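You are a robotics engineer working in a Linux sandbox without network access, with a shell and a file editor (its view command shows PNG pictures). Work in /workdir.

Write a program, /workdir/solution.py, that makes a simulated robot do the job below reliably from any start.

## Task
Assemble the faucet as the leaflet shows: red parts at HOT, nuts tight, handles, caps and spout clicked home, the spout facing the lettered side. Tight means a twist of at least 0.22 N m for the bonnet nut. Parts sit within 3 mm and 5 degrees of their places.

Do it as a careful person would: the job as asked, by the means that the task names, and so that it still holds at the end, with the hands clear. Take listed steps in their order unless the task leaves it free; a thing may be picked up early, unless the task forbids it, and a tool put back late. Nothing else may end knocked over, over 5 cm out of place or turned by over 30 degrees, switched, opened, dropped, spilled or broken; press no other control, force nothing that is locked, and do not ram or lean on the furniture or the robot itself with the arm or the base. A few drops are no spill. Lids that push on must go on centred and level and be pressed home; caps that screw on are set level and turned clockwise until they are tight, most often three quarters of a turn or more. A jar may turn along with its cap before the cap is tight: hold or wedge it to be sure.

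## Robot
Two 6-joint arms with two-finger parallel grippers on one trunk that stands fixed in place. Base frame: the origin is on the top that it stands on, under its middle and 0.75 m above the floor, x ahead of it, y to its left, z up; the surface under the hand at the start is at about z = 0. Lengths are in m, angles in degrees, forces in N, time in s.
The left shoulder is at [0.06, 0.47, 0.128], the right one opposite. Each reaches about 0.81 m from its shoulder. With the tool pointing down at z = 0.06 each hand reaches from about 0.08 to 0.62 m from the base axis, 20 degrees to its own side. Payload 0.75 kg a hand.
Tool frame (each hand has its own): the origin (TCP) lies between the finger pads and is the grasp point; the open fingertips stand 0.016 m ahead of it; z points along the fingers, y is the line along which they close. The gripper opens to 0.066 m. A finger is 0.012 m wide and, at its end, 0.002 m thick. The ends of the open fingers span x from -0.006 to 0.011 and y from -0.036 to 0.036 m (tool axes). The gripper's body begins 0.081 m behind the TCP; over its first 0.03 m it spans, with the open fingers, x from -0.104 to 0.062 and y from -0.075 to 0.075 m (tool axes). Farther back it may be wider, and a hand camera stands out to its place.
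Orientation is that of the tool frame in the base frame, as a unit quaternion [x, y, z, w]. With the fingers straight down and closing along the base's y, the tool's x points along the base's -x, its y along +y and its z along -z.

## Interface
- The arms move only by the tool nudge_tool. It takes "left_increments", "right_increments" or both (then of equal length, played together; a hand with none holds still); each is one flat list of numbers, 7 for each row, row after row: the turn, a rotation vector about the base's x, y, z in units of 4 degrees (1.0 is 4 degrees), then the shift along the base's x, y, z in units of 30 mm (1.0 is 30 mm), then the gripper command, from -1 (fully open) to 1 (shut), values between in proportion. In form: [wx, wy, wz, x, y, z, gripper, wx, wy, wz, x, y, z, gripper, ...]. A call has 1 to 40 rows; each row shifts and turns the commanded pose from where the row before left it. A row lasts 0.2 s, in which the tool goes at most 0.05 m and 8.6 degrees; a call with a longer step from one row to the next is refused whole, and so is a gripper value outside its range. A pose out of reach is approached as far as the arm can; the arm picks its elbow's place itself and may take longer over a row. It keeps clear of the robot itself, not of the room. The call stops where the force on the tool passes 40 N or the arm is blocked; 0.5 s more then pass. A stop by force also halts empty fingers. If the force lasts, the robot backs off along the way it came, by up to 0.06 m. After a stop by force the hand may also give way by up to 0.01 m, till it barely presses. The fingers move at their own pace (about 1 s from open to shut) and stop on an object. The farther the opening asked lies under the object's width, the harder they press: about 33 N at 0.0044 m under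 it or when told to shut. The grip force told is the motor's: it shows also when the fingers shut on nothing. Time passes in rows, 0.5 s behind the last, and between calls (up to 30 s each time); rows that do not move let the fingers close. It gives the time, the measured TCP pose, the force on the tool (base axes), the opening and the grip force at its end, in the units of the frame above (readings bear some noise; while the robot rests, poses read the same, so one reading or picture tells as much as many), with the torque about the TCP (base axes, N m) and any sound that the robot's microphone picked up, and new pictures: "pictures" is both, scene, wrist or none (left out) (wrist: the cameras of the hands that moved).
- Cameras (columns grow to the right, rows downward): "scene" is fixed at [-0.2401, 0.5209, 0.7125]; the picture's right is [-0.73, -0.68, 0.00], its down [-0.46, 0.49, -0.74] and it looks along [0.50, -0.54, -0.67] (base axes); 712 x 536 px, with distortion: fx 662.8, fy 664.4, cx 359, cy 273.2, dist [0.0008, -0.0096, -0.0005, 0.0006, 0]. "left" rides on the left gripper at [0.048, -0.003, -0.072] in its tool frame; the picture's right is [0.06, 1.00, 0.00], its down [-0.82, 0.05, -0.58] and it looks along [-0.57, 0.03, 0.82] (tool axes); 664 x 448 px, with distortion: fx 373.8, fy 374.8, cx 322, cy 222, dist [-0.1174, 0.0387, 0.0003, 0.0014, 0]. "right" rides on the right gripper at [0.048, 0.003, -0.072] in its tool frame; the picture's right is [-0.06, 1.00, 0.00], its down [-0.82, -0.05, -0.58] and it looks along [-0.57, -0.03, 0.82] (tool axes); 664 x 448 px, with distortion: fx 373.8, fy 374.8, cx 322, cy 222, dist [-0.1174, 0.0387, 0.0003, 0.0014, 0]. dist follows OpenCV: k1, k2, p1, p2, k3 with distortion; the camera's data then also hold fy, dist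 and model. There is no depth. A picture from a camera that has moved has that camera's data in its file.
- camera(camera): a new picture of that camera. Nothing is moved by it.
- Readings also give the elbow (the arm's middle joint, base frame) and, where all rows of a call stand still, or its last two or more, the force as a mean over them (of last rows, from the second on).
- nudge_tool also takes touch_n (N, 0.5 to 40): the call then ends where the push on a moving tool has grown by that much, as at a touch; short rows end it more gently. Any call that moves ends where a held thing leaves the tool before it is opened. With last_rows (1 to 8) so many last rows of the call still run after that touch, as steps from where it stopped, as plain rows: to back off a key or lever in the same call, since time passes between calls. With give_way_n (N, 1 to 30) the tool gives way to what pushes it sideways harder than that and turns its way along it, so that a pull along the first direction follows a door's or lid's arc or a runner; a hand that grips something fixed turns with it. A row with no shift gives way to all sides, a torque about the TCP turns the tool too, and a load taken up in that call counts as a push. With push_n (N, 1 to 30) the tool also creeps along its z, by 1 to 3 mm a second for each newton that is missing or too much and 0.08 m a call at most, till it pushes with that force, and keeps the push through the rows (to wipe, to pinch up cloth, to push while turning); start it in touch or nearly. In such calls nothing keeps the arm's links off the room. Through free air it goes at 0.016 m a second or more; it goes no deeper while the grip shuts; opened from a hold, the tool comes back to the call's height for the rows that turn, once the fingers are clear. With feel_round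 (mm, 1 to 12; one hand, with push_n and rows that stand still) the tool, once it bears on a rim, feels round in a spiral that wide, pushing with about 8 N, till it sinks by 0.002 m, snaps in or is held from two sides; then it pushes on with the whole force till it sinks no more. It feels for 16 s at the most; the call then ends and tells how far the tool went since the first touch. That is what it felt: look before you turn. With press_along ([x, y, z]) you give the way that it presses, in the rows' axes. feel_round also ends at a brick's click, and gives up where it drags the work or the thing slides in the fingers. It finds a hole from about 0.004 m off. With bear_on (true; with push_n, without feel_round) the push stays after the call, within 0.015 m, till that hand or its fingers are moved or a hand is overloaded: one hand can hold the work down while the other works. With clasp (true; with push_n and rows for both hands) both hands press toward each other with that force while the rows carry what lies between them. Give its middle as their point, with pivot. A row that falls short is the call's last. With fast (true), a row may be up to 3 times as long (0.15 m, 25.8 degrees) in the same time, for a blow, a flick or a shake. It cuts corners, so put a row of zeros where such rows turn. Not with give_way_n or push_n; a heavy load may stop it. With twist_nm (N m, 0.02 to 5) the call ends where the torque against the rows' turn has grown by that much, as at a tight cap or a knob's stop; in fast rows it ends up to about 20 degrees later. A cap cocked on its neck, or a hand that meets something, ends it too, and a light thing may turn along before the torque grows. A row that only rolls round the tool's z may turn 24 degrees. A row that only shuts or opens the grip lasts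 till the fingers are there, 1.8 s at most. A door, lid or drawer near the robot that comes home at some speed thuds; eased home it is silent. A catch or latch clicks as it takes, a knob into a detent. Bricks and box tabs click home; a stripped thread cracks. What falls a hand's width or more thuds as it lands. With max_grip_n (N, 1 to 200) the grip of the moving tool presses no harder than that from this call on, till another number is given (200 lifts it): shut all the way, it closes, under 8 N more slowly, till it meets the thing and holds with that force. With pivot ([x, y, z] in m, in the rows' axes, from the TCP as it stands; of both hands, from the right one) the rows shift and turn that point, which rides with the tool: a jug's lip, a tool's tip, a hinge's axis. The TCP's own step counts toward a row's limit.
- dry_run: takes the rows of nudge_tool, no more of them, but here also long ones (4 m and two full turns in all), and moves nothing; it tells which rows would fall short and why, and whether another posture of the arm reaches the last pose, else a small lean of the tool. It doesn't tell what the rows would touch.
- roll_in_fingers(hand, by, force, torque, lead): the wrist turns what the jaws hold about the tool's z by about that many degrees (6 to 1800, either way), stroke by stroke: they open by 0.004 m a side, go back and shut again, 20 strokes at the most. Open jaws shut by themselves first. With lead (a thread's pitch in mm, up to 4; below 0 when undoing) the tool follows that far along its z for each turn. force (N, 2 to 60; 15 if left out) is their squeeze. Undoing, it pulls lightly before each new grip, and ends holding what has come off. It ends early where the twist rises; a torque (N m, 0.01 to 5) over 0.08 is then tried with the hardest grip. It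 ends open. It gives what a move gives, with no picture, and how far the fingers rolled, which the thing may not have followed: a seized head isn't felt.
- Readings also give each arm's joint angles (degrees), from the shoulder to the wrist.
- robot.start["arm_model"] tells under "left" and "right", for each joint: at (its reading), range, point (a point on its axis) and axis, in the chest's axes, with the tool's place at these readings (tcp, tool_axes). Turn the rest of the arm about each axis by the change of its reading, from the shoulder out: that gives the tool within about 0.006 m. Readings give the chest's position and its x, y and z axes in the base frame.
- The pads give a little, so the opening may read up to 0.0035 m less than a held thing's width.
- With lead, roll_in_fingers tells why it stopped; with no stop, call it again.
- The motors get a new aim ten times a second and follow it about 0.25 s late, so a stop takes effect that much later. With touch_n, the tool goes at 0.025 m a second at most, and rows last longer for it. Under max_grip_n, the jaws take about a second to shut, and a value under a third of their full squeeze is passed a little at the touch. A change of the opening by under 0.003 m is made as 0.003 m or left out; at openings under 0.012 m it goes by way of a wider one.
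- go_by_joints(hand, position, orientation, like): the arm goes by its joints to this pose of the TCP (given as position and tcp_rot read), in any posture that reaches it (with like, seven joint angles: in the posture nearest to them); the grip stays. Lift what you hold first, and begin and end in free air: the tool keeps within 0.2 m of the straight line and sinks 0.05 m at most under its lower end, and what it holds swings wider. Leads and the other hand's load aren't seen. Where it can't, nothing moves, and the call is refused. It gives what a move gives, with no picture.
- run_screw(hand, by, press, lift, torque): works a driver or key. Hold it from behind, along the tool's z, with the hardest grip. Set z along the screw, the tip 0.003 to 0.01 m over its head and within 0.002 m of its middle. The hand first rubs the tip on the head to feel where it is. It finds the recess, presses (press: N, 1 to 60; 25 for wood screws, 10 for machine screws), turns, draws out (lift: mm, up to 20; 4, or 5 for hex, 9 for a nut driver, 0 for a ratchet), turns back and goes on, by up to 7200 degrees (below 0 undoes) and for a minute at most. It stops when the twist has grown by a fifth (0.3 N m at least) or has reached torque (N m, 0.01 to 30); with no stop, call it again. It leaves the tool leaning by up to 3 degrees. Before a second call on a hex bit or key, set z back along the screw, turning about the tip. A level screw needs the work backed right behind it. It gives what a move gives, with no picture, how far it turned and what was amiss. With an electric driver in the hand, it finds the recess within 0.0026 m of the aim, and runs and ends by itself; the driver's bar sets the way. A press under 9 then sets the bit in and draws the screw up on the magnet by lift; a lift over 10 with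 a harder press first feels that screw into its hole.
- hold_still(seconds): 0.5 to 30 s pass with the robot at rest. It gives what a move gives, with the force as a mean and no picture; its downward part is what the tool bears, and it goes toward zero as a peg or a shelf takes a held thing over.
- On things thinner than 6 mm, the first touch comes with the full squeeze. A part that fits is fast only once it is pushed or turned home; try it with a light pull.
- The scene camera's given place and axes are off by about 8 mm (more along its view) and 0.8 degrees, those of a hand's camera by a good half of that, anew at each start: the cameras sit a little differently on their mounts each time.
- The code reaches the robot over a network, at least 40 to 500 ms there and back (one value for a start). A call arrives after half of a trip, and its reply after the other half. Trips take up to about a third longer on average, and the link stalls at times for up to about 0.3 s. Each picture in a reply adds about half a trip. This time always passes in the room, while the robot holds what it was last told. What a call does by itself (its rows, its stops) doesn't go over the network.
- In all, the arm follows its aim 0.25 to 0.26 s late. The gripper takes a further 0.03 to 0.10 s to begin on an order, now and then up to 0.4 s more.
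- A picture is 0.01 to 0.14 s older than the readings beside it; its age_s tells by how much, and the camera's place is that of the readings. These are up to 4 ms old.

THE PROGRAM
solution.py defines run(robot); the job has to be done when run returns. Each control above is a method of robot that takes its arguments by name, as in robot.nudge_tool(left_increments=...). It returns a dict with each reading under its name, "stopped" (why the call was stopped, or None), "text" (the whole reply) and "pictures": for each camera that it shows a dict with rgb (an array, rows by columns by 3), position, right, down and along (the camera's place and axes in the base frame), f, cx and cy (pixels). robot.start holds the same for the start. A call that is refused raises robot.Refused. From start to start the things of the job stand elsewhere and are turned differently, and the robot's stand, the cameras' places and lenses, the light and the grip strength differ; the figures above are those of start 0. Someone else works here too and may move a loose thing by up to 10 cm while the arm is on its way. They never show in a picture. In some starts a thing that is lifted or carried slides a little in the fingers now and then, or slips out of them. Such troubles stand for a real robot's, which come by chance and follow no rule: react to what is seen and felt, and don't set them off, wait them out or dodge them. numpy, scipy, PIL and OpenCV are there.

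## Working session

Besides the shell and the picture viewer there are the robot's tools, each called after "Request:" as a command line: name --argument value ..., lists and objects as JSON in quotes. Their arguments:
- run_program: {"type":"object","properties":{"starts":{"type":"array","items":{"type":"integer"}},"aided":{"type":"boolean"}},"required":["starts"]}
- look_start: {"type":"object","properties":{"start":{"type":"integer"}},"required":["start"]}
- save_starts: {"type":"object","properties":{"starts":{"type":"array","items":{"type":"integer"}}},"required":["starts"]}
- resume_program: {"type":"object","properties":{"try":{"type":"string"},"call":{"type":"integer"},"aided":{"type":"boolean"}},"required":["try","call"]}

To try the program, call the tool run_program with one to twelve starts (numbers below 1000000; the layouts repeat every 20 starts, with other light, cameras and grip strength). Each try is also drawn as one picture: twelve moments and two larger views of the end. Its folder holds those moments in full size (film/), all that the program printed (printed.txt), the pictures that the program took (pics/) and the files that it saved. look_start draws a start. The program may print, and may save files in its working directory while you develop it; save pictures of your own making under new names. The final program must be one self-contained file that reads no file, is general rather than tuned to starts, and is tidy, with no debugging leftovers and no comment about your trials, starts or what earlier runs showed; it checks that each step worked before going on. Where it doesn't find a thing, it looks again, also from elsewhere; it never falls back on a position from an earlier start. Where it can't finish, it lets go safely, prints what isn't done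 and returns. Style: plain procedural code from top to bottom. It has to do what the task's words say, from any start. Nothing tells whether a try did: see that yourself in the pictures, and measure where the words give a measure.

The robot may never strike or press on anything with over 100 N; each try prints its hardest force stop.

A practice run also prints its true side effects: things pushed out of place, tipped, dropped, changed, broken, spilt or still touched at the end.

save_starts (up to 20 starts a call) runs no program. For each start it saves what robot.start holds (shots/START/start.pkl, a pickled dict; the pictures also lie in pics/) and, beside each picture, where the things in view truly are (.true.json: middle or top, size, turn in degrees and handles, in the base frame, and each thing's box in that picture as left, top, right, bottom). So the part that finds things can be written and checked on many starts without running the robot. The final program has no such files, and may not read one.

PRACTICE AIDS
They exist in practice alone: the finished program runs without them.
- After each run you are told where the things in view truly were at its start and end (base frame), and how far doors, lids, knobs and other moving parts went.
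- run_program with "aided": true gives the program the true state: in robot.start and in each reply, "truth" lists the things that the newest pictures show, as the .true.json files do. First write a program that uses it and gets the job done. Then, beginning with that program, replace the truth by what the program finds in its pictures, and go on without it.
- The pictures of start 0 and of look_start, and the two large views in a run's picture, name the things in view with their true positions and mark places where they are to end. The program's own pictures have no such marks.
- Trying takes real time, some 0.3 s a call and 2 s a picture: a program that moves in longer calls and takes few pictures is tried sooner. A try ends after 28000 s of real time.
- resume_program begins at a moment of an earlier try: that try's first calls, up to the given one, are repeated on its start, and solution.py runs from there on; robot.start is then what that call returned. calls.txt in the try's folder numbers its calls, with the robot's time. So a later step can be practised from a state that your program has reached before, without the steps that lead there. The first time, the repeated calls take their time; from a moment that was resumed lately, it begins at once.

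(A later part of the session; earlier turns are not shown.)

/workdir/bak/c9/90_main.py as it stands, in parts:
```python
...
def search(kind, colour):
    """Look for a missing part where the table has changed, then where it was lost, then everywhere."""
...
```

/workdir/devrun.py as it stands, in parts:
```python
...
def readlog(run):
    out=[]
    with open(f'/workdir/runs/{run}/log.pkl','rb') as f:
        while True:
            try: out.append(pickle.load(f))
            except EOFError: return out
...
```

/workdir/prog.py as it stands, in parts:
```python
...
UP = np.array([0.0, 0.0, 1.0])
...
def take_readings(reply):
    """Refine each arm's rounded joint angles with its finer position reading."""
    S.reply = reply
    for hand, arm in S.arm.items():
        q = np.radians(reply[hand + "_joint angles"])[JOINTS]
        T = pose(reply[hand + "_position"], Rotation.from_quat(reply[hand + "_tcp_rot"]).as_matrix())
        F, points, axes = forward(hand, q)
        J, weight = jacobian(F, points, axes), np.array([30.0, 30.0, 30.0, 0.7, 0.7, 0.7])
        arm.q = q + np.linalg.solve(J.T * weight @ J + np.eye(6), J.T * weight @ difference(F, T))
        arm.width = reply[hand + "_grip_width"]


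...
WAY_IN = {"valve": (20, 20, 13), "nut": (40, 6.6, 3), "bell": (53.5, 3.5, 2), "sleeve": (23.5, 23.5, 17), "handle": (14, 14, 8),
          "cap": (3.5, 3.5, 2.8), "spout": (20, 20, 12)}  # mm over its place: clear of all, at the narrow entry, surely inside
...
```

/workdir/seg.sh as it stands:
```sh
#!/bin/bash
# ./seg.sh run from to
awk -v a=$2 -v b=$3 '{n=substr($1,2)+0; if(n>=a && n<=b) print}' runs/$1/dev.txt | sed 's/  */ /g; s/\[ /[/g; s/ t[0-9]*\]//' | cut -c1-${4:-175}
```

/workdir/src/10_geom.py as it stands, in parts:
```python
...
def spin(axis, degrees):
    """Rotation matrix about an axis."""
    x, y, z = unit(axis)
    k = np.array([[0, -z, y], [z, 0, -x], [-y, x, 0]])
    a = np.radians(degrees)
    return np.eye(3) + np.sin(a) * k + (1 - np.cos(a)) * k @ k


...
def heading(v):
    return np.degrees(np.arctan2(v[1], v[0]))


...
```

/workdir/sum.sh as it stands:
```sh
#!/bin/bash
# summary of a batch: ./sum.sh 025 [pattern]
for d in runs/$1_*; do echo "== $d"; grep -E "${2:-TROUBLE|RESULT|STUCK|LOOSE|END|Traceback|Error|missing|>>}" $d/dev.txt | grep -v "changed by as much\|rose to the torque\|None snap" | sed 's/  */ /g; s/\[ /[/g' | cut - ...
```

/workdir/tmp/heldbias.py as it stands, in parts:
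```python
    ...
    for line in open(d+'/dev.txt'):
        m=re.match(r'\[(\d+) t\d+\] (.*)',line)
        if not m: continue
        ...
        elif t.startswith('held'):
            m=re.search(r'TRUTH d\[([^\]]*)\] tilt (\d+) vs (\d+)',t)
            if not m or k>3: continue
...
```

```bash
cd /workdir && ./sum.sh 029 "TROUBLE|STUCK|LOOSE|END|Traceback|Error|missing|>>|CREEP" 150 | cut -c1-150 | awk '{k=$0; sub(/^\[[^]]*\]/,"",k); if(k!=p) print; p=k}' | tail -n +151 | head -60; for d in runs/029_*; do echo $d; grep RESULT $d/dev.txt | sed 's/.*RESULT //; s/True/C/; s/False/-/' | tr '\n' '|'; echo; done
```

```text
[1297 t2068] STUCK (-3, 0) 16.9
[1309 t2079] STUCK (0, 0) 16.8
[1327 t2095] STUCK (1.5, 1.5) 16.6
[1342 t2109] STUCK (-1.5, -1.5) 16.7
[1347 t2113] held 0.41 LOOSE [0.52 0.13 0.59 0.77 5.76 0.33] [1, 3, -24, -2, 6] F[-1.2 1.7 -3.7] M[0.02 -0.03 0.05] w16.1 g32.5 TRUTH d[6.3 -2.4 -0.6]
[1375 t2159] STUCK (1.5, -1.5) 16.6
[1394 t2176] STUCK (-1.5, 1.5) 16.6
[1413 t2193] STUCK (0, 3) 16.8
[1432 t2210] STUCK (0, -3) 16.8
[1450 t2226] STUCK (0, 0) 16.4
[1453 t2229] TROUBLE the spout does not go onto its place seat < fetch < mount < attempt
[1477 t2254] STUCK (0, 0) 16.6
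[1495 t2271] STUCK (1.5, 0) 16.6
[1513 t2287] STUCK (-1.5, 0) 16.2
[1530 t2302] STUCK (0, 1.5) 15.8
[1548 t2319] STUCK (0, -1.5) 14.8
[1587 t2371] TROUBLE the spout is not where it was refit < approach < fetch < mount < attempt
[1724 t2764] after search missing [('spout', None)]
[1817 t3027] after search missing []
[1835 t3070] held 0.54 LOOSE [-1.76 0.14 -0.34 -0. -7.96 -0.48] [4, 8, 2, 6, 7] F[0.2 -0.4 -0.2] M[0.02 0.13 0.01] w16.1 g33.1 TRUTH d[-2.9 0.5 19.5] 
[1892 t3169] TROUBLE the spout cannot be checked measure < mount < attempt
[1893 t3174] END 1
runs/029_start31
red valve hot - 0.8 0.8 -0.0|blue valve cold - 1.4 1.6 -0.0|nut hot - -0.3 0.8 -0.0|nut cold - -0.4 0.3 -0.0|sleeve middle - -0.6 1.6 -0.0|bell hot - 1.0 0.8 0.0|bell cold - 1.3 0.7 -0.0|handle hot C 0.7 2.1 -1.4|handle cold C 0.5 1.6 1.2|red cap hot C 0.1 0.4 0.0|blue cap cold C 0.1 0.4 -0.0|spout middle C 0.1 0.3 0.8|
runs/029_start43
red valve hot - 0.8 0.8 0.0|blue valve cold - 0.2 1.2 0.0|nut hot - 0.0 0.6 -0.0|nut cold - -0.4 0.3 -0.0|sleeve middle - -0.9 1.8 -0.0|bell hot - 0.6 3.1 -0.0|bell cold - 1.0 0.2 -0.0|handle hot C 0.4 1.2 -0.9|handle cold C 0.8 1.4 -2.5|red cap hot C -0.0 0.8 -0.0|blue cap cold C 0.1 0.5 -0.0|spout middle C 0.1 0.3 -1.5|
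runs/029_start46
red valve hot - 0.4 0.0 0.0|blue valve cold - 1.2 1.0 0.0|nut hot - 0.1 0.2 0.0|nut cold - -0.4 1.0 0.0|sleeve middle - -1.1 1.4 -0.0|bell hot - -0.1 0.5 -0.0|bell cold - 0.0 1.0 0.0|handle hot C -0.2 0.4 0.7|handle cold C 0.0 0.2 -0.7|red cap hot C -0.5 0.0 0.0|blue cap cold C -0.4 0.8 0.0|spout middle C 0.7 1.0 -1.0|
runs/029_start47
red valve hot - 1.0 1.0 0.0|blue valve cold - 1.4 1.5 0.0|nut hot - 0.2 0.1 -0.0|nut cold - -0.2 0.7 0.0|sleeve middle - -0.4 1.2 -0.0|bell hot - 0.3 0.9 0.0|bell cold - 0.7 0.3 0.0|handle hot C 0.9 1.2 1.5|handle cold C 1.0 1.3 0.4|red cap hot C -0.3 0.3 -0.0|blue cap cold C -0.2 0.3 -0.0|spout middle C -0.2 0.7 1.8|
runs/029_start50
red valve hot - 1.3 1.3 0.0|blue valve cold - 1.3 2.0 -0.0|nut hot - 0.3 0.3 -0.0|nut cold - 0.1 0.7 -0.0|sleeve middle - 0.5 0.8 -0.0|bell hot - -0.4 0.4 0.0|bell cold - 0.6 0.6 -0.0|handle hot C 0.7 1.5 0.1|handle cold C 1.2 2.0 -1.4|red cap hot C 1.5 1.1 -0.0|blue cap cold C 0.2 0.5 -0.0|spout middle C 0.3 0.6 -0.4|
runs/029_start59
red valve hot - 0.5 0.7 0.0|blue valve cold - 1.6 1.9 -0.0|nut hot - 0.0 0.5 0.0|nut cold - -0.2 0.9 -0.0|sleeve middle - -0.5 2.1 -0.0|bell hot - 0.2 0.8 -0.0|bell cold - 1.0 1.0 -0.0|handle hot C 0.4 0.9 -0.3|handle cold C 0.3 1.3 -0.8|red cap hot C -0.5 0.4 0.0|blue cap cold C -0.2 0.7 0.0|
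```

```bash
cd /workdir && ./seg.sh 029_start47 690 745 200
```

```text
[693 body 0.85 164 marks 76 78 [0.11 0.08 -0.02 0. 0.01 -0.05]
[693 measure handle 0.6 [0.2 0.37 0.9 0.92 -0.88 1.46] [94, 82, 80, -12, -26, -44] TRUTH d[-0. -0.7 0. ] tilt 0 yaw -90.0
[693 RESULT handle hot True 0.9 1.2 1.5
[693 CHECKPOINT step8 693
[695 PLAN handle cold right 1.2 tilt 10 at [334. -296. 9.] to None
[699 refit handle 0.54 [-0.76 -0.73 -0.31 -0. -0. -0.61] tilt 0 TRUTH d[0.8 0.6 -0.9] tilt 0
[702 at grasp [-0.25 0.42 0.15 0.14 -0.18 0.07] F[0.1 -0.3 1.3] M[-0.08 0.05 -0.03] w40.4 g0.0
[703 shut [0.28 -0.25 1.39 0.1 -0.3 0.53] F[-2. -0.2 11.3] M[-0.06 -0.03 -0.02] w19.5 g33.1
[705 held 0.6 LOOSE [-2.46 0.1 3.3 0.08 0.77 -0.75] [21, 24, 26, 24, 22] F[-1. -0.4 -2.6] M[0.07 -0.09 0.07] w19.3 g32.8 TRUTH d[-1.3 2.3 2.2] tilt 1 vs 1
[707 held 0.62 firm [0.01 -0.07 -0.04 0.18 0.09 0.35] [45, 13, -2, 6, 5] F[-1.9 -3.3 -1.2] M[0.03 -0.02 0.02] w19.3 g33.1 TRUTH d[-2. -2.2 3.6] tilt 1 vs 0
[707 body 1.0 54 marks 24 24 [0.26 -0.41 0. -0.01 -0. -0.04]
[722 sink 0 [0.7 -0.4 17.4] [0.61 -0.37 -0.13] F[0.3 -0.1 0.9] M[-0.09 0.06 0.01] w19.3 g33.0
[723 sink 0 [1.2 0.2 16.1] [0.61 -0.43 -0.11] F[1. 0.1 0.5] M[-0.06 0.06 0. ] w19.3 g32.6
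[724 sink 0 [0.8 -0.5 12.1] [0.14 -0.14 -0.12] F[-0.1 -1.2 -1.4] M[0.07 -0.04 0.02] w19.3 g33.2
[725 sink 0 [0.8 -0.4 10.8] [0.01 -0.07 -0.12] F[-0.1 -1.8 3.5] M[-0.06 0.08 -0.01] w19.3 g33.2
[726 sink 0 [0.8 -0.3 10.7] [-0.04 0.03 -0.15] F[-1.5 -3.7 4.1] M[0.1 -0.03 0. ] w19.3 g32.5
[727 sink 0 [0.9 -0.2 10.8] [-0.07 -0.01 -0.14] F[-1.3 -4.1 6.8] M[-0.09 0.1 0.01] w19.3 g33.1
[727 STUCK (0, 0) 10.8
[737 sink 0 [0. 0.7 18.4] [1.21 -0.74 0.17] F[-0.7 -0.4 -0.5] M[0.05 -0.02 0. ] w19.3 g33.2
[738 sink 0 [-0.8 -0.7 13.4] [0.45 -0.25 0.13] F[-2.8 -3.6 -1.8] M[0.06 -0.02 0.02] w19.3 g32.6
[739 sink 0 [-0.7 -0.5 13. ] [0.36 -0.23 0.14] F[-1.1 -1.6 0.4] M[-0.08 0.06 -0.04] w19.3 g32.9
[740 sink 0 [-0.5 0.1 11. ] [0.35 -0.22 0.16] F[-0.7 -1.7 -0.7] M[0.03 0.03 0.01] w19.3 g32.9
[741 sink 0 [-0.3 0.3 10.2] [0.34 -0.21 0.19] F[-1.5 0. 1.9] M[-0.05 0.07 0. ] w19.3 g33.0
[742 sink 0 [-0.1 0.5 9.9] [0.33 -0.23 0.19] F[-0.7 -0.3 2.5] M[0.07 -0.01 0.02] w19.3 g33.2
[743 sink 0 [0.4 1.2 9.5] [0.41 -0.28 0.19] F[0.9 0.9 4.4] M[-0.01 0.01 0.04] w19.3 g33.1
[744 sink 0 [0.5 1.3 9.2] [0.41 -0.28 0.19] F[0. 0.4 5.7] M[0.07 -0.08 0.01] w19.3 g33.0
[744 STUCK (1.5, 0) 9.2
```

```bash
cd /workdir && cat > tmp/seats.py <<'E'
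import re,glob,os,numpy as np
from devrun import *
def nums(s): return np.array([float(x) for x in re.findall(r'-?\d+\.?\d*(?:e-?\d+)?',s)])
rows=[]
for d in sorted(sum([glob.glob(f'runs/{r}_*') for r in os.environ['R'].split()],[])):
    L={r['n']:r for r in readlog(d[5:])}; lines=open(d+'/dev.txt').read().split('\n')
    kind=None; cur=None; hand=None
    for ln in lines:
        m=re.match(r'\[(\d+) t\d+\] (.*)',ln)
        if not m: continue
        n,t=int(m[1]),m[2].strip()
        if t.startswith('PLAN'):
            w=t.split(); kind=w[2] if w[1] in('red','blue') else w[1]; hand='left' if ' left ' in t else 'right'; cur=None; loose=0
        elif t.startswith('held'):
            loose+='LOOSE' in t
            tr=re.search(r'TRUTH d\[([^\]]*)\]',t); held=nums(tr[1]) if tr else np.full(3,np.nan); hn=n
        elif t.startswith('body') and kind and 'hn' in dir() and hn==n:
            R=Rotation.from_quat(L[n][hand+'_tcp_rot']).as_matrix(); yaw=heading(np.cross(R[:,1],UP)); sh=nums(t[t.index('['):])
            pitch=np.degrees(np.arcsin(R[:,2]@spin(UP,yaw)[:,0]))
            cur=dict(run=d[5:],n=n,kind=kind,hand=hand,yaw=yaw,pitch=pitch,held=held+np.r_[sh[:2],0],stuck=[],loose=loose,last=None,first=None); rows.append(cur)
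        elif t.startswith('sink') and cur: 
            cur['last']=nums(t[t.index('['):t.index(']')]); cur['F']=nums(t[t.index('F['):t.index('M[')])
        elif t.startswith('STUCK') and cur: cur['stuck'].append((tuple(nums(t)[:2]),nums(t)[2] if len(nums(t))>2 else 99)); cur['last']=None
        elif t.startswith('CREEP') and cur: cur['stuck'].append(('creep',0))
        elif t.startswith('measure'): cur=None
for k in ['valve','nut','sleeve','bell','handle','cap','spout']:
    print('==',k,WAY_IN[k]); H=[]
    for r in rows:
        if r['kind']!=k or (r['last'] is None and not r['stuck']): continue
        Y=spin(UP,-r['yaw']); h=Y@r['held']; H.append(h)
        if os.environ.get('V'): print(r['run'][-7:],r['n'],r['hand'][0],f"y{r['yaw']:4.0f} p{r['pitch']:3.0f}",'L'*r['loose'],'truth',h.round(1),'end',None if r['last'] is None else (Y@r['last']).round(1),[s[1] for s in r['stuck']][:6])
    print('  n',len(H),'first try',np.mean([not r['stuck'] for r in rows if r['kind']==k and (r['last'] is not None or r['stuck'])]).round(2),'truth med',np.nanmedian(H,0).round(1),'sd',np.nanstd(H,0).round(1))
E
V=1 R="027 029" python3 - < tmp/seats.py 2>&1 | sed 's/  */ /g; s/\[ /[/g; s/np.float64//g; s/[()]//g; s/start//'
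```

```text
== valve 20, 20, 13
36 69 l y -59 p 19 truth [0.1 -1.9 -0.8] end [-0.6 -0. 0.4] []
36 145 r y 40 p 4 truth [-0.6 0.8 -1. ] end [-1.7 -0.1 0.6] []
31 88 r y 60 p 17 truth [0.8 -0.4 -0.2] end [-0.9 0.2 0.3] []
31 154 r y 46 p 13 truth [0.2 0.1 0.6] end [-0.8 0.2 -0.5] []
43 109 l y -63 p 15 truth [0.1 0.5 -0.2] end [0.8 -0.3 -0.1] [17.6, 17.7]
43 220 r y 45 p 9 truth [-0.8 -0.7 0.6] end [-0.9 -0.1 -0.7] []
46 69 l y -15 p 1 truth [1.5 0.5 -1.9] end [-1.3 0.5 1.8] []
46 119 l y -60 p 30 truth [-0.6 -0.6 -0.9] end [-0.9 -0.3 0.8] []
47 68 l y -14 p -3 truth [0.8 0.3 -1.7] end [-1.1 0.6 1.4] []
47 118 l y -60 p 27 truth [-0.1 -0.8 -0.9] end [-0.4 0.1 1.1] []
50 73 l y -59 p 15 truth [-0. 0.3 0.1] end [-0.5 -0.2 -0.6] []
50 164 r y 62 p -7 truth [1.8 0.1 -1.9] end [-0.6 0.8 1.5] [19.6, 19.9]
59 70 l y -29 p -2 truth [1.4 0.3 -1. ] end [-1.2 0.1 1. ] []
59 148 r y 58 p 8 truth [0.7 -0.3 0. ] end [-0.8 0.3 -0.4] []
 n 14 first try 0.86 truth med [0.2 0.1 -0.8] sd [0.8 0.7 0.8]
== nut 40, 6.6, 3
36 204 l y -59 p 19 truth [0.4 -2.2 -0.4] end [-0.8 -0.2 -0.5] []
36 346 r y 26 p 4 truth [1.6 -0.1 -0.2] end [-1.2 -1. -0.3] [6.5, 10.0, 5.5]
31 216 l y -59 p 21 truth [-0.3 -1.5 0. ] end [-0.4 0.3 -0.8] []
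31 347 r y 45 p 12 truth [-0.1 -0.4 0.3] end [-0.1 -0.1 -0.8] []
43 276 l y -64 p 15 truth [-0. 0.2 0.2] end [-0.1 -0.4 -0.9] []
43 391 r y 45 p 10 truth [0.5 -0.2 -0.3] end [-0.6 0.1 -0.3] []
46 161 l y -59 p -0 truth [-0.1 0. 0.4] end [-0.3 0.2 -1.1] []
46 291 r y 61 p 11 truth [0.5 1.3 0.5] end [1.1 0.3 -1.5] [4.2, 8.2]
47 162 l y -45 p -1 truth [0.4 -0.6 0.2] end [-0.6 -0.2 -0.6] []
47 270 r y 62 p 13 truth [1.5 -0.6 0.4] end [-1.3 0.2 -0.8] []
50 243 l y -60 p 16 truth [-0.3 0.8 0.2] end [-1.5 -0.2 -1.3] [4.5]
50 381 r y 46 p 8 truth [1.2 -0.4 1.2] end [-0.3 0.4 -1.5] []
59 195 l y -44 p -0 truth [0.2 0.1 0.6] end [-0.1 -0.6 -1.4] []
59 330 r y 59 p 9 truth [-0.7 0.1 0.4] end [-0.5 0.6 -1. ] []
 n 14 first try 0.79 truth med [0.3 -0.2 0.2] sd [0.7 0.8 0.4]
== sleeve 23.5, 23.5, 17
36 500 r y -35 p-51 L truth [6.1 0.9 9.4] end None [22.1, 20.4, 21.8, 20.2, 19.4]
36 613 r y 85 p -1 truth [-0.6 -0.7 1.1] end [-0.4 0.4 -1.3] []
31 448 r y -32 p-24 truth [1.5 0.7 0.4] end [-0. -0.7 -1. ] [24.8, 24.6]
43 504 r y 77 p 11 L truth [1.8 -0.9 -1.3] end [-1. 0.7 0.5] [24.1, 23.2]
46 442 r y 71 p 22 truth [1.8 -0.1 -0.5] end [-2.1 0.7 -0.1] []
47 408 r y 76 p 27 truth [1.4 0.1 -0.8] end [-1.1 0. -0.1] [23.6, 23.9]
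50 484 r y 91 p 10 L truth [1.5 -0.5 -1. ] end [-0.1 0.5 -0.1] [24.8, 24.0]
59 461 r y 59 p 24 truth [1.6 0.4 -0.3] end [-1.2 0.2 -0.2] []
 n 8 first try 0.38 truth med [1.5 -0. -0.4] sd [1.8 0.6 3.3]
== bell 53.5, 3.5, 2
36 667 l y -75 p 20 truth [1.2 -0.2 -0.1] end [-1.6 0.2 -0.3] [4.6]
36 734 r y 85 p 27 truth [1.6 0.9 -0.4] end [-1.3 -1. -0.3] [5.2]
31 527 r y 89 p 22 truth [2.1 0.2 -1. ] end [-0.6 -0.1 0.4] [5.7, 5.5]
31 597 r y 88 p 31 truth [1.5 -0.6 -0.7] end [-0.4 -0.3 -0.3] [5.5, 5.3]
43 583 l y -79 p 15 truth [0.8 0.1 -1.6] end None [0]
43 594 l y -79 p 15 truth [1.6 0.8 -0.9] end None [0]
43 607 l y -79 p 17 truth [1.7 0.2 -0.8] end None [0]
43 648 l y -50 p 14 truth [0.7 0.6 -1.3] end None [7.0, 7.0, 6.2, 7.0, 6.8]
43 713 l y -50 p 14 truth [2.2 0.9 -0.9] end None [0]
43 725 l y -35 p 16 truth [2.3 0.5 -1.5] end [-0.4 -0.9 1.2] [6.0]
43 799 r y 90 p 11 truth [1.2 -0.3 -0.6] end None [0]
43 811 r y 90 p 10 truth [0.3 -0.6 -0.6] end [-0.2 0.3 1. ] []
46 488 l y -93 p -3 truth [1.8 0.6 -0.8] end [-0.6 0.5 0.5] []
46 545 r y 86 p 13 truth [2.1 0.8 -1. ] end [-0.6 0.1 0. ] [4.4, 6.3]
47 477 l y -89 p -2 truth [1.1 -1.4 -0.9] end [0.4 0.2 0.9] [5.6, 5.6]
47 558 l y -76 p 28 truth [-0. -0.1 -0.3] end [-0.1 -0.3 -0.3] [5.2, 5.4]
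50 554 l y -75 p 16 truth [1.1 -0.3 -0.7] end None [0]
50 568 l y -76 p 16 truth [1.4 0.1 -0.2] end [2.7 1.5 1.5] [5.2, 5.5]
50 662 r y 90 p 8 truth [0.5 0.6 -0.4] end [-0.2 0.2 -0.1] []
59 506 l y -89 p -1 truth [0.9 -0.2 -0.3] end [0.3 -0.8 0.1] [5.6, 5.7]
59 574 l y -75 p 29 truth [0.9 0.8 -0.2] end None [7.7, 6.3, 5.0, 6.4, 6.4]
59 656 l y -74 p 28 truth [1.3 -0.4 -0.4] end [-0.1 -0.7 0.4] []
 n 22 first try 0.18 truth med [1.3 0.2 -0.7] sd [0.6 0.6 0.4]
== handle 14, 14, 8
36 805 r y 40 p 17 truth [-1.6 2. 0.5] end [0.1 -0.2 0.1] []
36 850 r y 40 p 6 L truth [-0.2 0.3 0.1] end [-0.2 0.1 0. ] []
31 686 r y 44 p 21 L truth [-0.7 0.3 -0.4] end [-0.2 0.1 0.5] []
31 735 r y 45 p-10 L truth [-0.9 0.5 3.6] end [-0.6 -0.1 -3.7] []
43 862 r y 43 p 18 truth [-0.8 -0.1 0.5] end [1.6 -0.2 0.2] [12.1, 12.8]
43 938 r y 42 p 12 L truth [-0.9 -0.4 1.3] end [0.6 0. -1.2] []
46 627 l y -48 p 16 truth [-1. 0.3 0.8] end [0.3 0.2 -0.1] []
46 678 r y 41 p 8 truth [-0.1 0.9 0.5] end [0. -0.1 -0.6] []
47 655 l y -45 p 8 truth [0. 0.3 0.5] end [0.9 0.3 0.1] []
47 707 r y 46 p 13 L truth [-3.1 -0.6 3.6] end None [10.8, 9.2, 10.8, 11.0, 10.9]
47 800 r y 47 p 13 L truth [-3.3 -1.3 2.8] end None [10.9, 8.8, 11.0, 10.8, 11.0, 11.0]
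47 905 r y 47 p 14 L truth [-3.8 -1.2 3.2] end None [10.8, 10.9, 11.1, 10.9, 11.2]
47 1020 r y 136 p 10 L truth [-5. -0.9 3.3] end None [10.5, 10.5, 10.5, 10.5, 10.5]
47 1112 r y 137 p 10 L truth [-4.7 -0.3 3.4] end [1.7 1.7 -3.4] [10.7]
50 702 r y 44 p 19 truth [-1.4 1.9 -0.1] end [0.1 0.3 0.6] []
50 765 r y 131 p-32 LL truth [1.1 0.9 2.2] end [-0.8 -0.3 -1.7] []
59 721 l y -45 p -1 L truth [-2.4 -0.3 2.7] end [1.4 1.8 -2.5] [9.9, 9.5, 11.4, 11.2]
59 873 r y 43 p 13 L truth [1.3 -0.8 -0.2] end [0.1 -0.2 0.5] []
 n 18 first try 0.61 truth med [-0.9 0.1 1. ] sd [1.8 0.9 1.4]
== cap 3.5, 3.5, 2.8
36 909 r y 55 p 18 truth [0.8 -0.2 0.6] end [-0.1 -0.3 -0.7] []
36 949 r y 41 p -1 truth [1.6 0. -0.4] end [-0.7 -1.1 0.1] [3.5, 4.7, 3.0]
31 832 r y 59 p 22 truth [-0.4 0.8 0.1] end [-0.5 -0.2 -0.2] []
31 868 r y -1 p 1 truth [-0. -0.1 -0.3] end [-0.4 0.2 0. ] []
43 1091 l y -65 p 20 truth [0.4 0.5 -1. ] end [1. -0.6 0.2] [3.0, 4.7]
43 1193 r y -15 p -0 truth [0.5 -0.6 -0.8] end [-0.5 0.5 -0.3] []
46 769 l y -64 p 9 truth [0.4 -0.6 0. ] end [-0.8 0. -0.1] []
46 805 r y 57 p 10 truth [1.2 1.5 -0.2] end [-0.8 -0.4 -0.8] []
47 1202 l y -60 p 3 truth [0.8 0.2 0.1] end [-0.5 -0.4 -0.7] []
47 1240 r y 47 p 12 truth [1.3 -0.6 -0.2] end None [3.1, 3.3, 3.3, 3.2, 4.3]
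47 1313 r y 47 p 12 truth [1.7 -0.8 -0.2] end [-1.2 0.5 -0.3] [3.3, 4.3, 4.3]
50 821 r y 60 p 22 truth [1. -0.6 0.2] end [-0.5 -0.2 0.2] []
50 857 r y -15 p -2 truth [-0.2 -0.4 -0.4] end [-0.6 0.4 -0.2] []
59 968 l y -14 p 9 truth [1.3 0.5 -3. ] end [-1. -0.2 2.4] [7.1, 7.2]
59 1019 r y 44 p 9 truth [0.8 -0.2 -0.3] end [-0.1 0.2 0.1] []
 n 15 first try 0.67 truth med [0.8 -0.2 -0.2] sd [0.6 0.6 0.8]
== spout 20, 20, 12
36 1039 r y 176 p -3 truth [0.6 -0.2 1.2] end [2.2 5.2 -1.8] []
31 914 r y 180 p -6 truth [0.7 0.8 -0.1] end [3.3 4.1 -0.5] []
43 1231 r y 180 p -5 truth [-1.1 -0.2 -1.5] end [2.1 5.5 0.7] []
46 847 r y 112 p 35 truth [9.1 -2.1 -0.1] end [0.7 1.4 0.3] []
46 891 r y 101 p 45 truth [1.7 0.5 1.4] end [-1.2 1.8 -1. ] []
47 1396 r y 119 p 29 truth [2. -3.1 0.4] end [0.4 1.1 0.2] []
47 1439 r y 105 p 41 truth [-5. -2. 2.1] end [-0.6 2. -0.9] []
50 896 r y 179 p -3 truth [0.5 -0.8 1.4] end [2.2 3.7 -0.8] []
59 1065 r y 49 p 38 L truth [-0.9 0.9 1.5] end [-0.6 -0.2 -0.1] [16.5]
59 1136 l y-102 p 30 truth [6.4 2.9 1.6] end None [17.1, 17.3, 17.5, 17.3, 17.4]
59 1238 l y-101 p 39 L truth [4.3 6. -0.2] end None [16.5, 16.6, 16.9, 16.8, 16.6, 16.7]
59 1352 l y-100 p 45 LL truth [4. 6.4 -0.8] end None [16.6, 16.6, 16.8, 16.8, 16.4]
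59 1457 l y -44 p 43 LL truth [-3.2 5. -4.5] end None [16.6, 16.6, 16.2, 15.8, 14.8]
59 1553 l y -44 p 44 LL truth [-1.9 5.1 -11.1] end [-1.1 2.1 -3.7] []
59 1859 r y -88 p-48 truth [-1.3 0.3 0.8] end [2.3 -0.7 -1.1] []
 n 15 first try 0.67 truth med [0.6 0.5 0.4] sd [3.6 3. 3.2]
```

```bash
cd /workdir && cat > tmp/helds.py <<'E'
import re,glob,os,numpy as np
from devrun import *
def nums(s): return np.array([float(x) for x in re.findall(r'-?\d+\.?\d*(?:e-?\d+)?',s)])
rows=[]
for d in sorted(sum([glob.glob(f'runs/{r}_*') for r in os.environ['R'].split()],[])):
    L={r['n']:r for r in readlog(d[5:])}; lines=open(d+'/dev.txt').read().split('\n')
    for ln in lines:
        m=re.match(r'\[(\d+) t\d+\] (.*)',ln)
        if not m: continue
        n,t=int(m[1]),m[2].strip()
        if t.startswith('PLAN'):
            w=t.split(); kind=w[2] if w[1] in('red','blue') else w[1]; hand='left' if ' left ' in t else 'right'; acc=np.zeros(6); cur=dict(run=d[-2:],n=n,kind=kind,ev=[]); 
        elif t.startswith('shut'): rows.append(cur)
        elif t.startswith('held'):
            tr=re.search(r'TRUTH d\[([^\]]*)\] tilt (\d+) vs (\d+)',t)
            if not tr: continue
            dp=nums(t[t.index('['):t.index(']')]); tot=acc+dp
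            if 'LOOSE' in t: acc=tot
            R=Rotation.from_quat(L[n][hand+'_tcp_rot']).as_matrix(); yaw=heading(np.cross(R[:,1],UP)); pitch=np.degrees(np.arcsin(R[:,2]@spin(UP,yaw)[:,0]))
            h=spin(UP,-yaw)@nums(tr[1]); cur['ev'].append((h[0]-tot[0],h[2]-tot[2],h[0],h[2],'LOOSE' in t,pitch,int(tr[2]),int(tr[3]),n))
for k in ['valve','nut','sleeve','bell','handle','cap','spout']:
    E=np.array([e for r in rows if r['kind']==k for e in r['ev']],float); F=E[E[:,4]==0]
    print(k,len(E),'kin',np.median(E[:,:2],0).round(1),(1.5*np.median(np.abs(E[:,:2]-np.median(E[:,:2],0)),0)).round(1),'firm',np.median(F[:,2:4],0).round(1),(1.5*np.median(np.abs(F[:,2:4]-np.median(F[:,2:4],0)),0)).round(1))
    for r in rows:
        if r['kind']==k and any(abs(e[0])>2.3 or abs(e[1])>2.3 or e[4] for e in r['ev']): print('   ',r['run'],r['ev'][0][8],' | '.join(f"p{e[5]:.0f} kin {e[0]:.1f} {e[1]:.1f} vis {e[2]:.1f} {e[3]:.1f}{' L'*e[4]} t{e[6]}/{e[7]}" for e in r['ev'][:3]))
E
R="027 029" python3 - < tmp/helds.py 2>&1 | sed 's/  */ /g; s/\[ /[/g'
```

```text
valve 46 kin [0.4 -0.8] [1. 0.8] firm [0.4 -0.4] [0.9 0.7]
 36 67 p17 kin -0.4 -0.4 vis -1.9 -0.1 t1/0 | p19 kin 2.3 -1.1 vis 0.9 -0.8 t1/0
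 43 107 p15 kin 2.4 -0.5 vis 1.4 -0.6 t1/1 | p15 kin 1.3 -0.1 vis 0.4 -0.2 t0/0
 46 67 p0 kin 2.7 -1.8 vis 3.1 -1.7 t1/1 | p1 kin 1.5 -1.9 vis 1.6 -1.9 t1/1
 47 116 p29 kin 4.0 -0.4 vis 0.8 -0.4 t0/1 | p27 kin 3.8 -1.1 vis 0.5 -0.9 t1/1
 50 143 p-39 kin -2.6 -0.1 vis -0.9 -0.3 t91/89 | p46 kin 0.2 -1.6 vis 0.5 -0.4 t6/5
nut 42 kin [0.1 0.3] [0.8 0.6] firm [0. 0.3] [0.8 0.5]
 36 324 p3 kin -4.5 1.6 vis -5.2 1.5 t0/1 | p10 kin 1.0 0.3 vis 0.3 0.3 t1/1
sleeve 18 kin [1. 0.3] [1.8 2. ] firm [1.5 -0.5] [1. 0.8]
 36 498 p-4 kin 6.4 3.2 vis -2.5 9.4 L t13/45 | p-51 kin 14.6 3.3 vis 5.7 9.4 t35/1 | p-51 kin 20.7 5.3 vis 8.0 16.4 L t27/9
 43 502 p-10 kin -0.8 0.1 vis -0.1 -0.9 t18/22 | p11 kin 0.9 -0.3 vis 2.1 -1.3 L t4/2
 47 370 p-13 kin 0.8 3.8 vis 1.3 0.6 L t21/21
 50 482 p9 kin -1.9 2.3 vis 0.7 -0.2 L t0/0 | p10 kin -0.7 1.7 vis 2.1 -1.0 t1/1
 59 459 p23 kin 5.2 -1.0 vis 5.1 -0.6 t0/0 | p24 kin 2.1 -0.8 vis 2.0 -0.3 t0/0
bell 43 kin [1. -0.6] [1. 0.7] firm [1.1 -0.6] [0.8 0.6]
 36 732 p16 kin 4.5 -0.1 vis 3.0 0.6 t12/13 | p27 kin 3.0 -1.3 vis 1.5 -0.4 t0/1
 43 581 p16 kin 2.5 -1.2 vis 2.2 -2.1 t0/1 | p15 kin 1.1 -0.9 vis 0.8 -1.6 t1/0 | p15 kin 1.7 -0.0 vis 1.4 -0.9 t3/2
 43 778 p12 kin 2.9 -0.5 vis 3.1 -0.8 t0/1 | p11 kin 1.1 -3.6 vis 0.4 -0.1 L t1/1
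 46 486 p0 kin -2.6 -0.8 vis -2.4 -0.2 t0/0 | p-3 kin 1.0 -1.8 vis 1.2 -0.8 t1/2
 50 641 p12 kin 2.7 0.5 vis 3.8 -0.1 t0/0 | p13 kin -1.9 -0.2 vis -1.1 -0.5 t1/1
handle 40 kin [-0.9 -0.3] [1.2 1.2] firm [-1. 0.5] [1.5 1.3]
 36 848 p-1 kin -3.1 -2.8 vis -1.0 0.2 L t0/7 | p6 kin -2.0 -2.9 vis 0.0 0.1 t6/1
 31 684 p21 kin -3.2 -1.1 vis -2.5 -0.7 t0/1 | p21 kin -2.2 -0.6 vis -1.1 -0.4 L t1/2
 31 733 p-10 kin -0.3 -0.4 vis -0.6 0.6 t4/2 | p-10 kin 0.4 0.0 vis -0.2 3.6 L t2/3
 43 936 p4 kin -0.6 -3.6 vis -1.7 1.4 L t2/7 | p12 kin -0.6 -3.1 vis -1.0 1.3 t6/0
 46 605 p-0 kin -0.6 3.0 vis -1.5 3.6 t2/2 | p6 kin -1.0 0.0 vis -1.1 0.0 t2/1
 46 676 p10 kin -0.1 3.0 vis -0.3 3.3 t2/0 | p8 kin -0.2 0.4 vis -0.1 0.5 t3/0
 47 634 p14 kin 0.2 0.5 vis 0.3 -0.9 t2/1 | p12 kin -1.2 2.9 vis -1.0 1.4 t3/1
 47 705 p11 kin -0.0 -1.1 vis -2.5 2.2 L t1/1 | p13 kin -0.5 0.3 vis -3.0 3.6 t1/0 | p13 kin -0.6 -0.5 vis -3.0 2.8 t1/1
 47 1018 p12 kin -1.4 -2.7 vis -2.9 2.5 L t3/0 | p10 kin -3.4 -2.3 vis -5.5 3.3 t2/1 | p10 kin -2.6 -2.0 vis -4.5 3.4 t1/0
 50 700 p19 kin -2.9 0.4 vis -4.9 0.3 t3/1 | p19 kin 1.8 0.1 vis 0.1 -0.1 t2/0
 50 760 p-17 kin -1.0 3.4 vis 3.0 4.6 L t11/2 | p-20 kin -4.5 2.6 vis 1.1 2.2 L t11/12 | p-32 kin -4.2 2.7 vis 1.3 2.2 t3/1
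 59 699 p10 kin 2.6 -1.9 vis 2.2 2.2 L t4/11 | p20 kin -2.8 -2.5 vis -2.3 1.1 t7/1
 59 719 p-1 kin -0.8 -1.1 vis -1.2 2.8 L t1/1 | p-1 kin -2.0 -1.0 vis -2.3 2.7 t1/2
 59 871 p13 kin 2.5 -0.6 vis 3.7 -0.2 L t0/2 | p13 kin -0.0 -0.5 vis 1.2 -0.2 t2/0
cap 51 kin [0.3 -0.3] [1.1 0.8] firm [0.5 -0.4] [1.5 0.8]
 43 992 p-30 kin 1.0 -0.8 vis 1.4 -1.2 t180/180 | p55 kin 1.5 -3.5 vis 2.8 -2.8 t96/94
 43 1027 p-48 kin -4.1 -0.2 vis -3.4 -0.1 t90/93 | p40 kin 1.1 -2.2 vis 1.5 -2.0 t179/4
 43 1052 p39 kin -0.8 1.0 vis -1.6 0.7 t179/179 | p-41 kin 3.7 -2.2 vis 2.5 -2.1 t102/100
 43 1071 p35 kin 1.3 -0.3 vis 1.9 -0.5 t91/91 | p-45 kin 2.5 0.2 vis 2.8 -0.1 t10/10
 43 1089 p20 kin 2.4 -1.4 vis 2.5 -1.3 t1/0 | p20 kin 0.3 -1.0 vis 0.4 -1.0 t1/0
 43 1148 p-35 kin 0.1 -1.8 vis -0.3 -3.8 L t180/179 | p49 kin 3.2 0.7 vis 1.4 -1.0 t95/95
 50 819 p24 kin -4.4 -0.6 vis -4.1 -0.8 t0/0 | p22 kin -0.7 0.2 vis -0.2 0.2 t0/0
 59 966 p12 kin -0.4 0.2 vis -0.8 0.2 t0/3 | p9 kin 0.5 -3.1 vis 1.5 -3.0 t0/0
spout 30 kin [-0.7 0.3] [1.3 1.7] firm [0.1 0.4] [1.5 1.4]
 43 1228 p-8 kin -0.6 -2.6 vis 0.1 -2.3 t3/2 | p-5 kin -1.4 -1.6 vis -0.9 -1.5 t1/1
 46 844 p21 kin -1.7 4.3 vis -1.3 3.6 t4/4 | p35 kin 2.3 0.4 vis 3.2 -0.1 t2/1
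 47 1437 p42 kin -1.0 1.5 vis -2.3 1.6 t1/1 | p41 kin -2.4 1.9 vis -3.5 2.1 t3/1
 59 1063 p42 kin -0.0 0.8 vis -0.4 1.0 t4/3 | p38 kin -0.5 -5.1 vis -1.3 1.5 L t1/0
 59 1134 p26 kin -1.0 1.5 vis 0.5 1.2 t4/2 | p30 kin -1.4 1.8 vis 1.6 1.6 t2/1 | p31 kin -2.0 -0.6 vis 1.4 -0.4 L t12/8
 59 1833 p-7 kin 4.1 19.2 vis 2.8 19.5 t95/95 | p3 kin 1.3 19.8 vis -0.5 19.5 L t89/82
```

```bash
cd /workdir && python3 - <<'E'
import cv2,glob,numpy as np
fs=[glob.glob(f'runs/029_start{r}/shots/{n:04d}*held.jpg')[0] for r,n in ((47,705),(47,655),(31,735),(46,678),(47,558),(31,448))]
ims=[cv2.resize(cv2.imread(f)[10:290,170:510],None,fx=1.5,fy=1.5,interpolation=cv2.INTER_CUBIC) for f in fs]
cv2.imwrite('tmp/a.png',np.vstack([np.hstack(ims[:3]),np.hstack(ims[3:])]))
E
```

```text
(no output)
```

View /workdir/tmp/a.png

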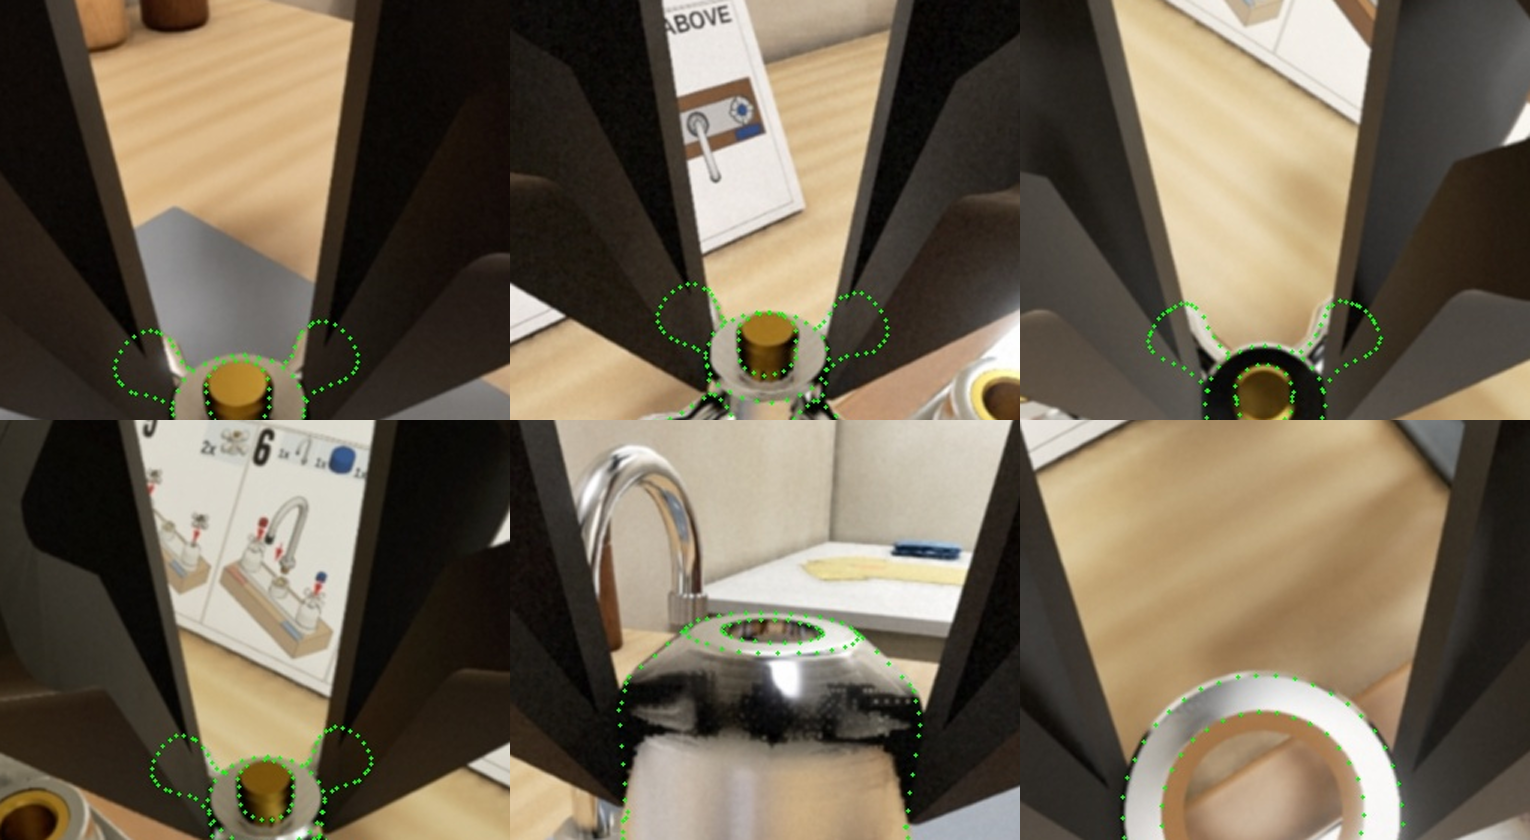

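```bash
cd /workdir && python3 - <<'E'
import cv2,glob,numpy as np
fs=[glob.glob(f'runs/029_start{r}/shots/{n:04d}*held.jpg')[0] for r,n in ((47,705),(47,655),(31,735),(46,678),(47,477),(31,448))]
ims=[cv2.resize(cv2.imread(f)[190:400,230:460] if k<4 else cv2.imread(f)[150:430,190:497],(520,474),interpolation=cv2.INTER_CUBIC) for k,f in enumerate(fs)]
cv2.imwrite('tmp/a.png',np.vstack([np.hstack(ims[:3]),np.hstack(ims[3:])]))
E
```

```text
(no output)
```

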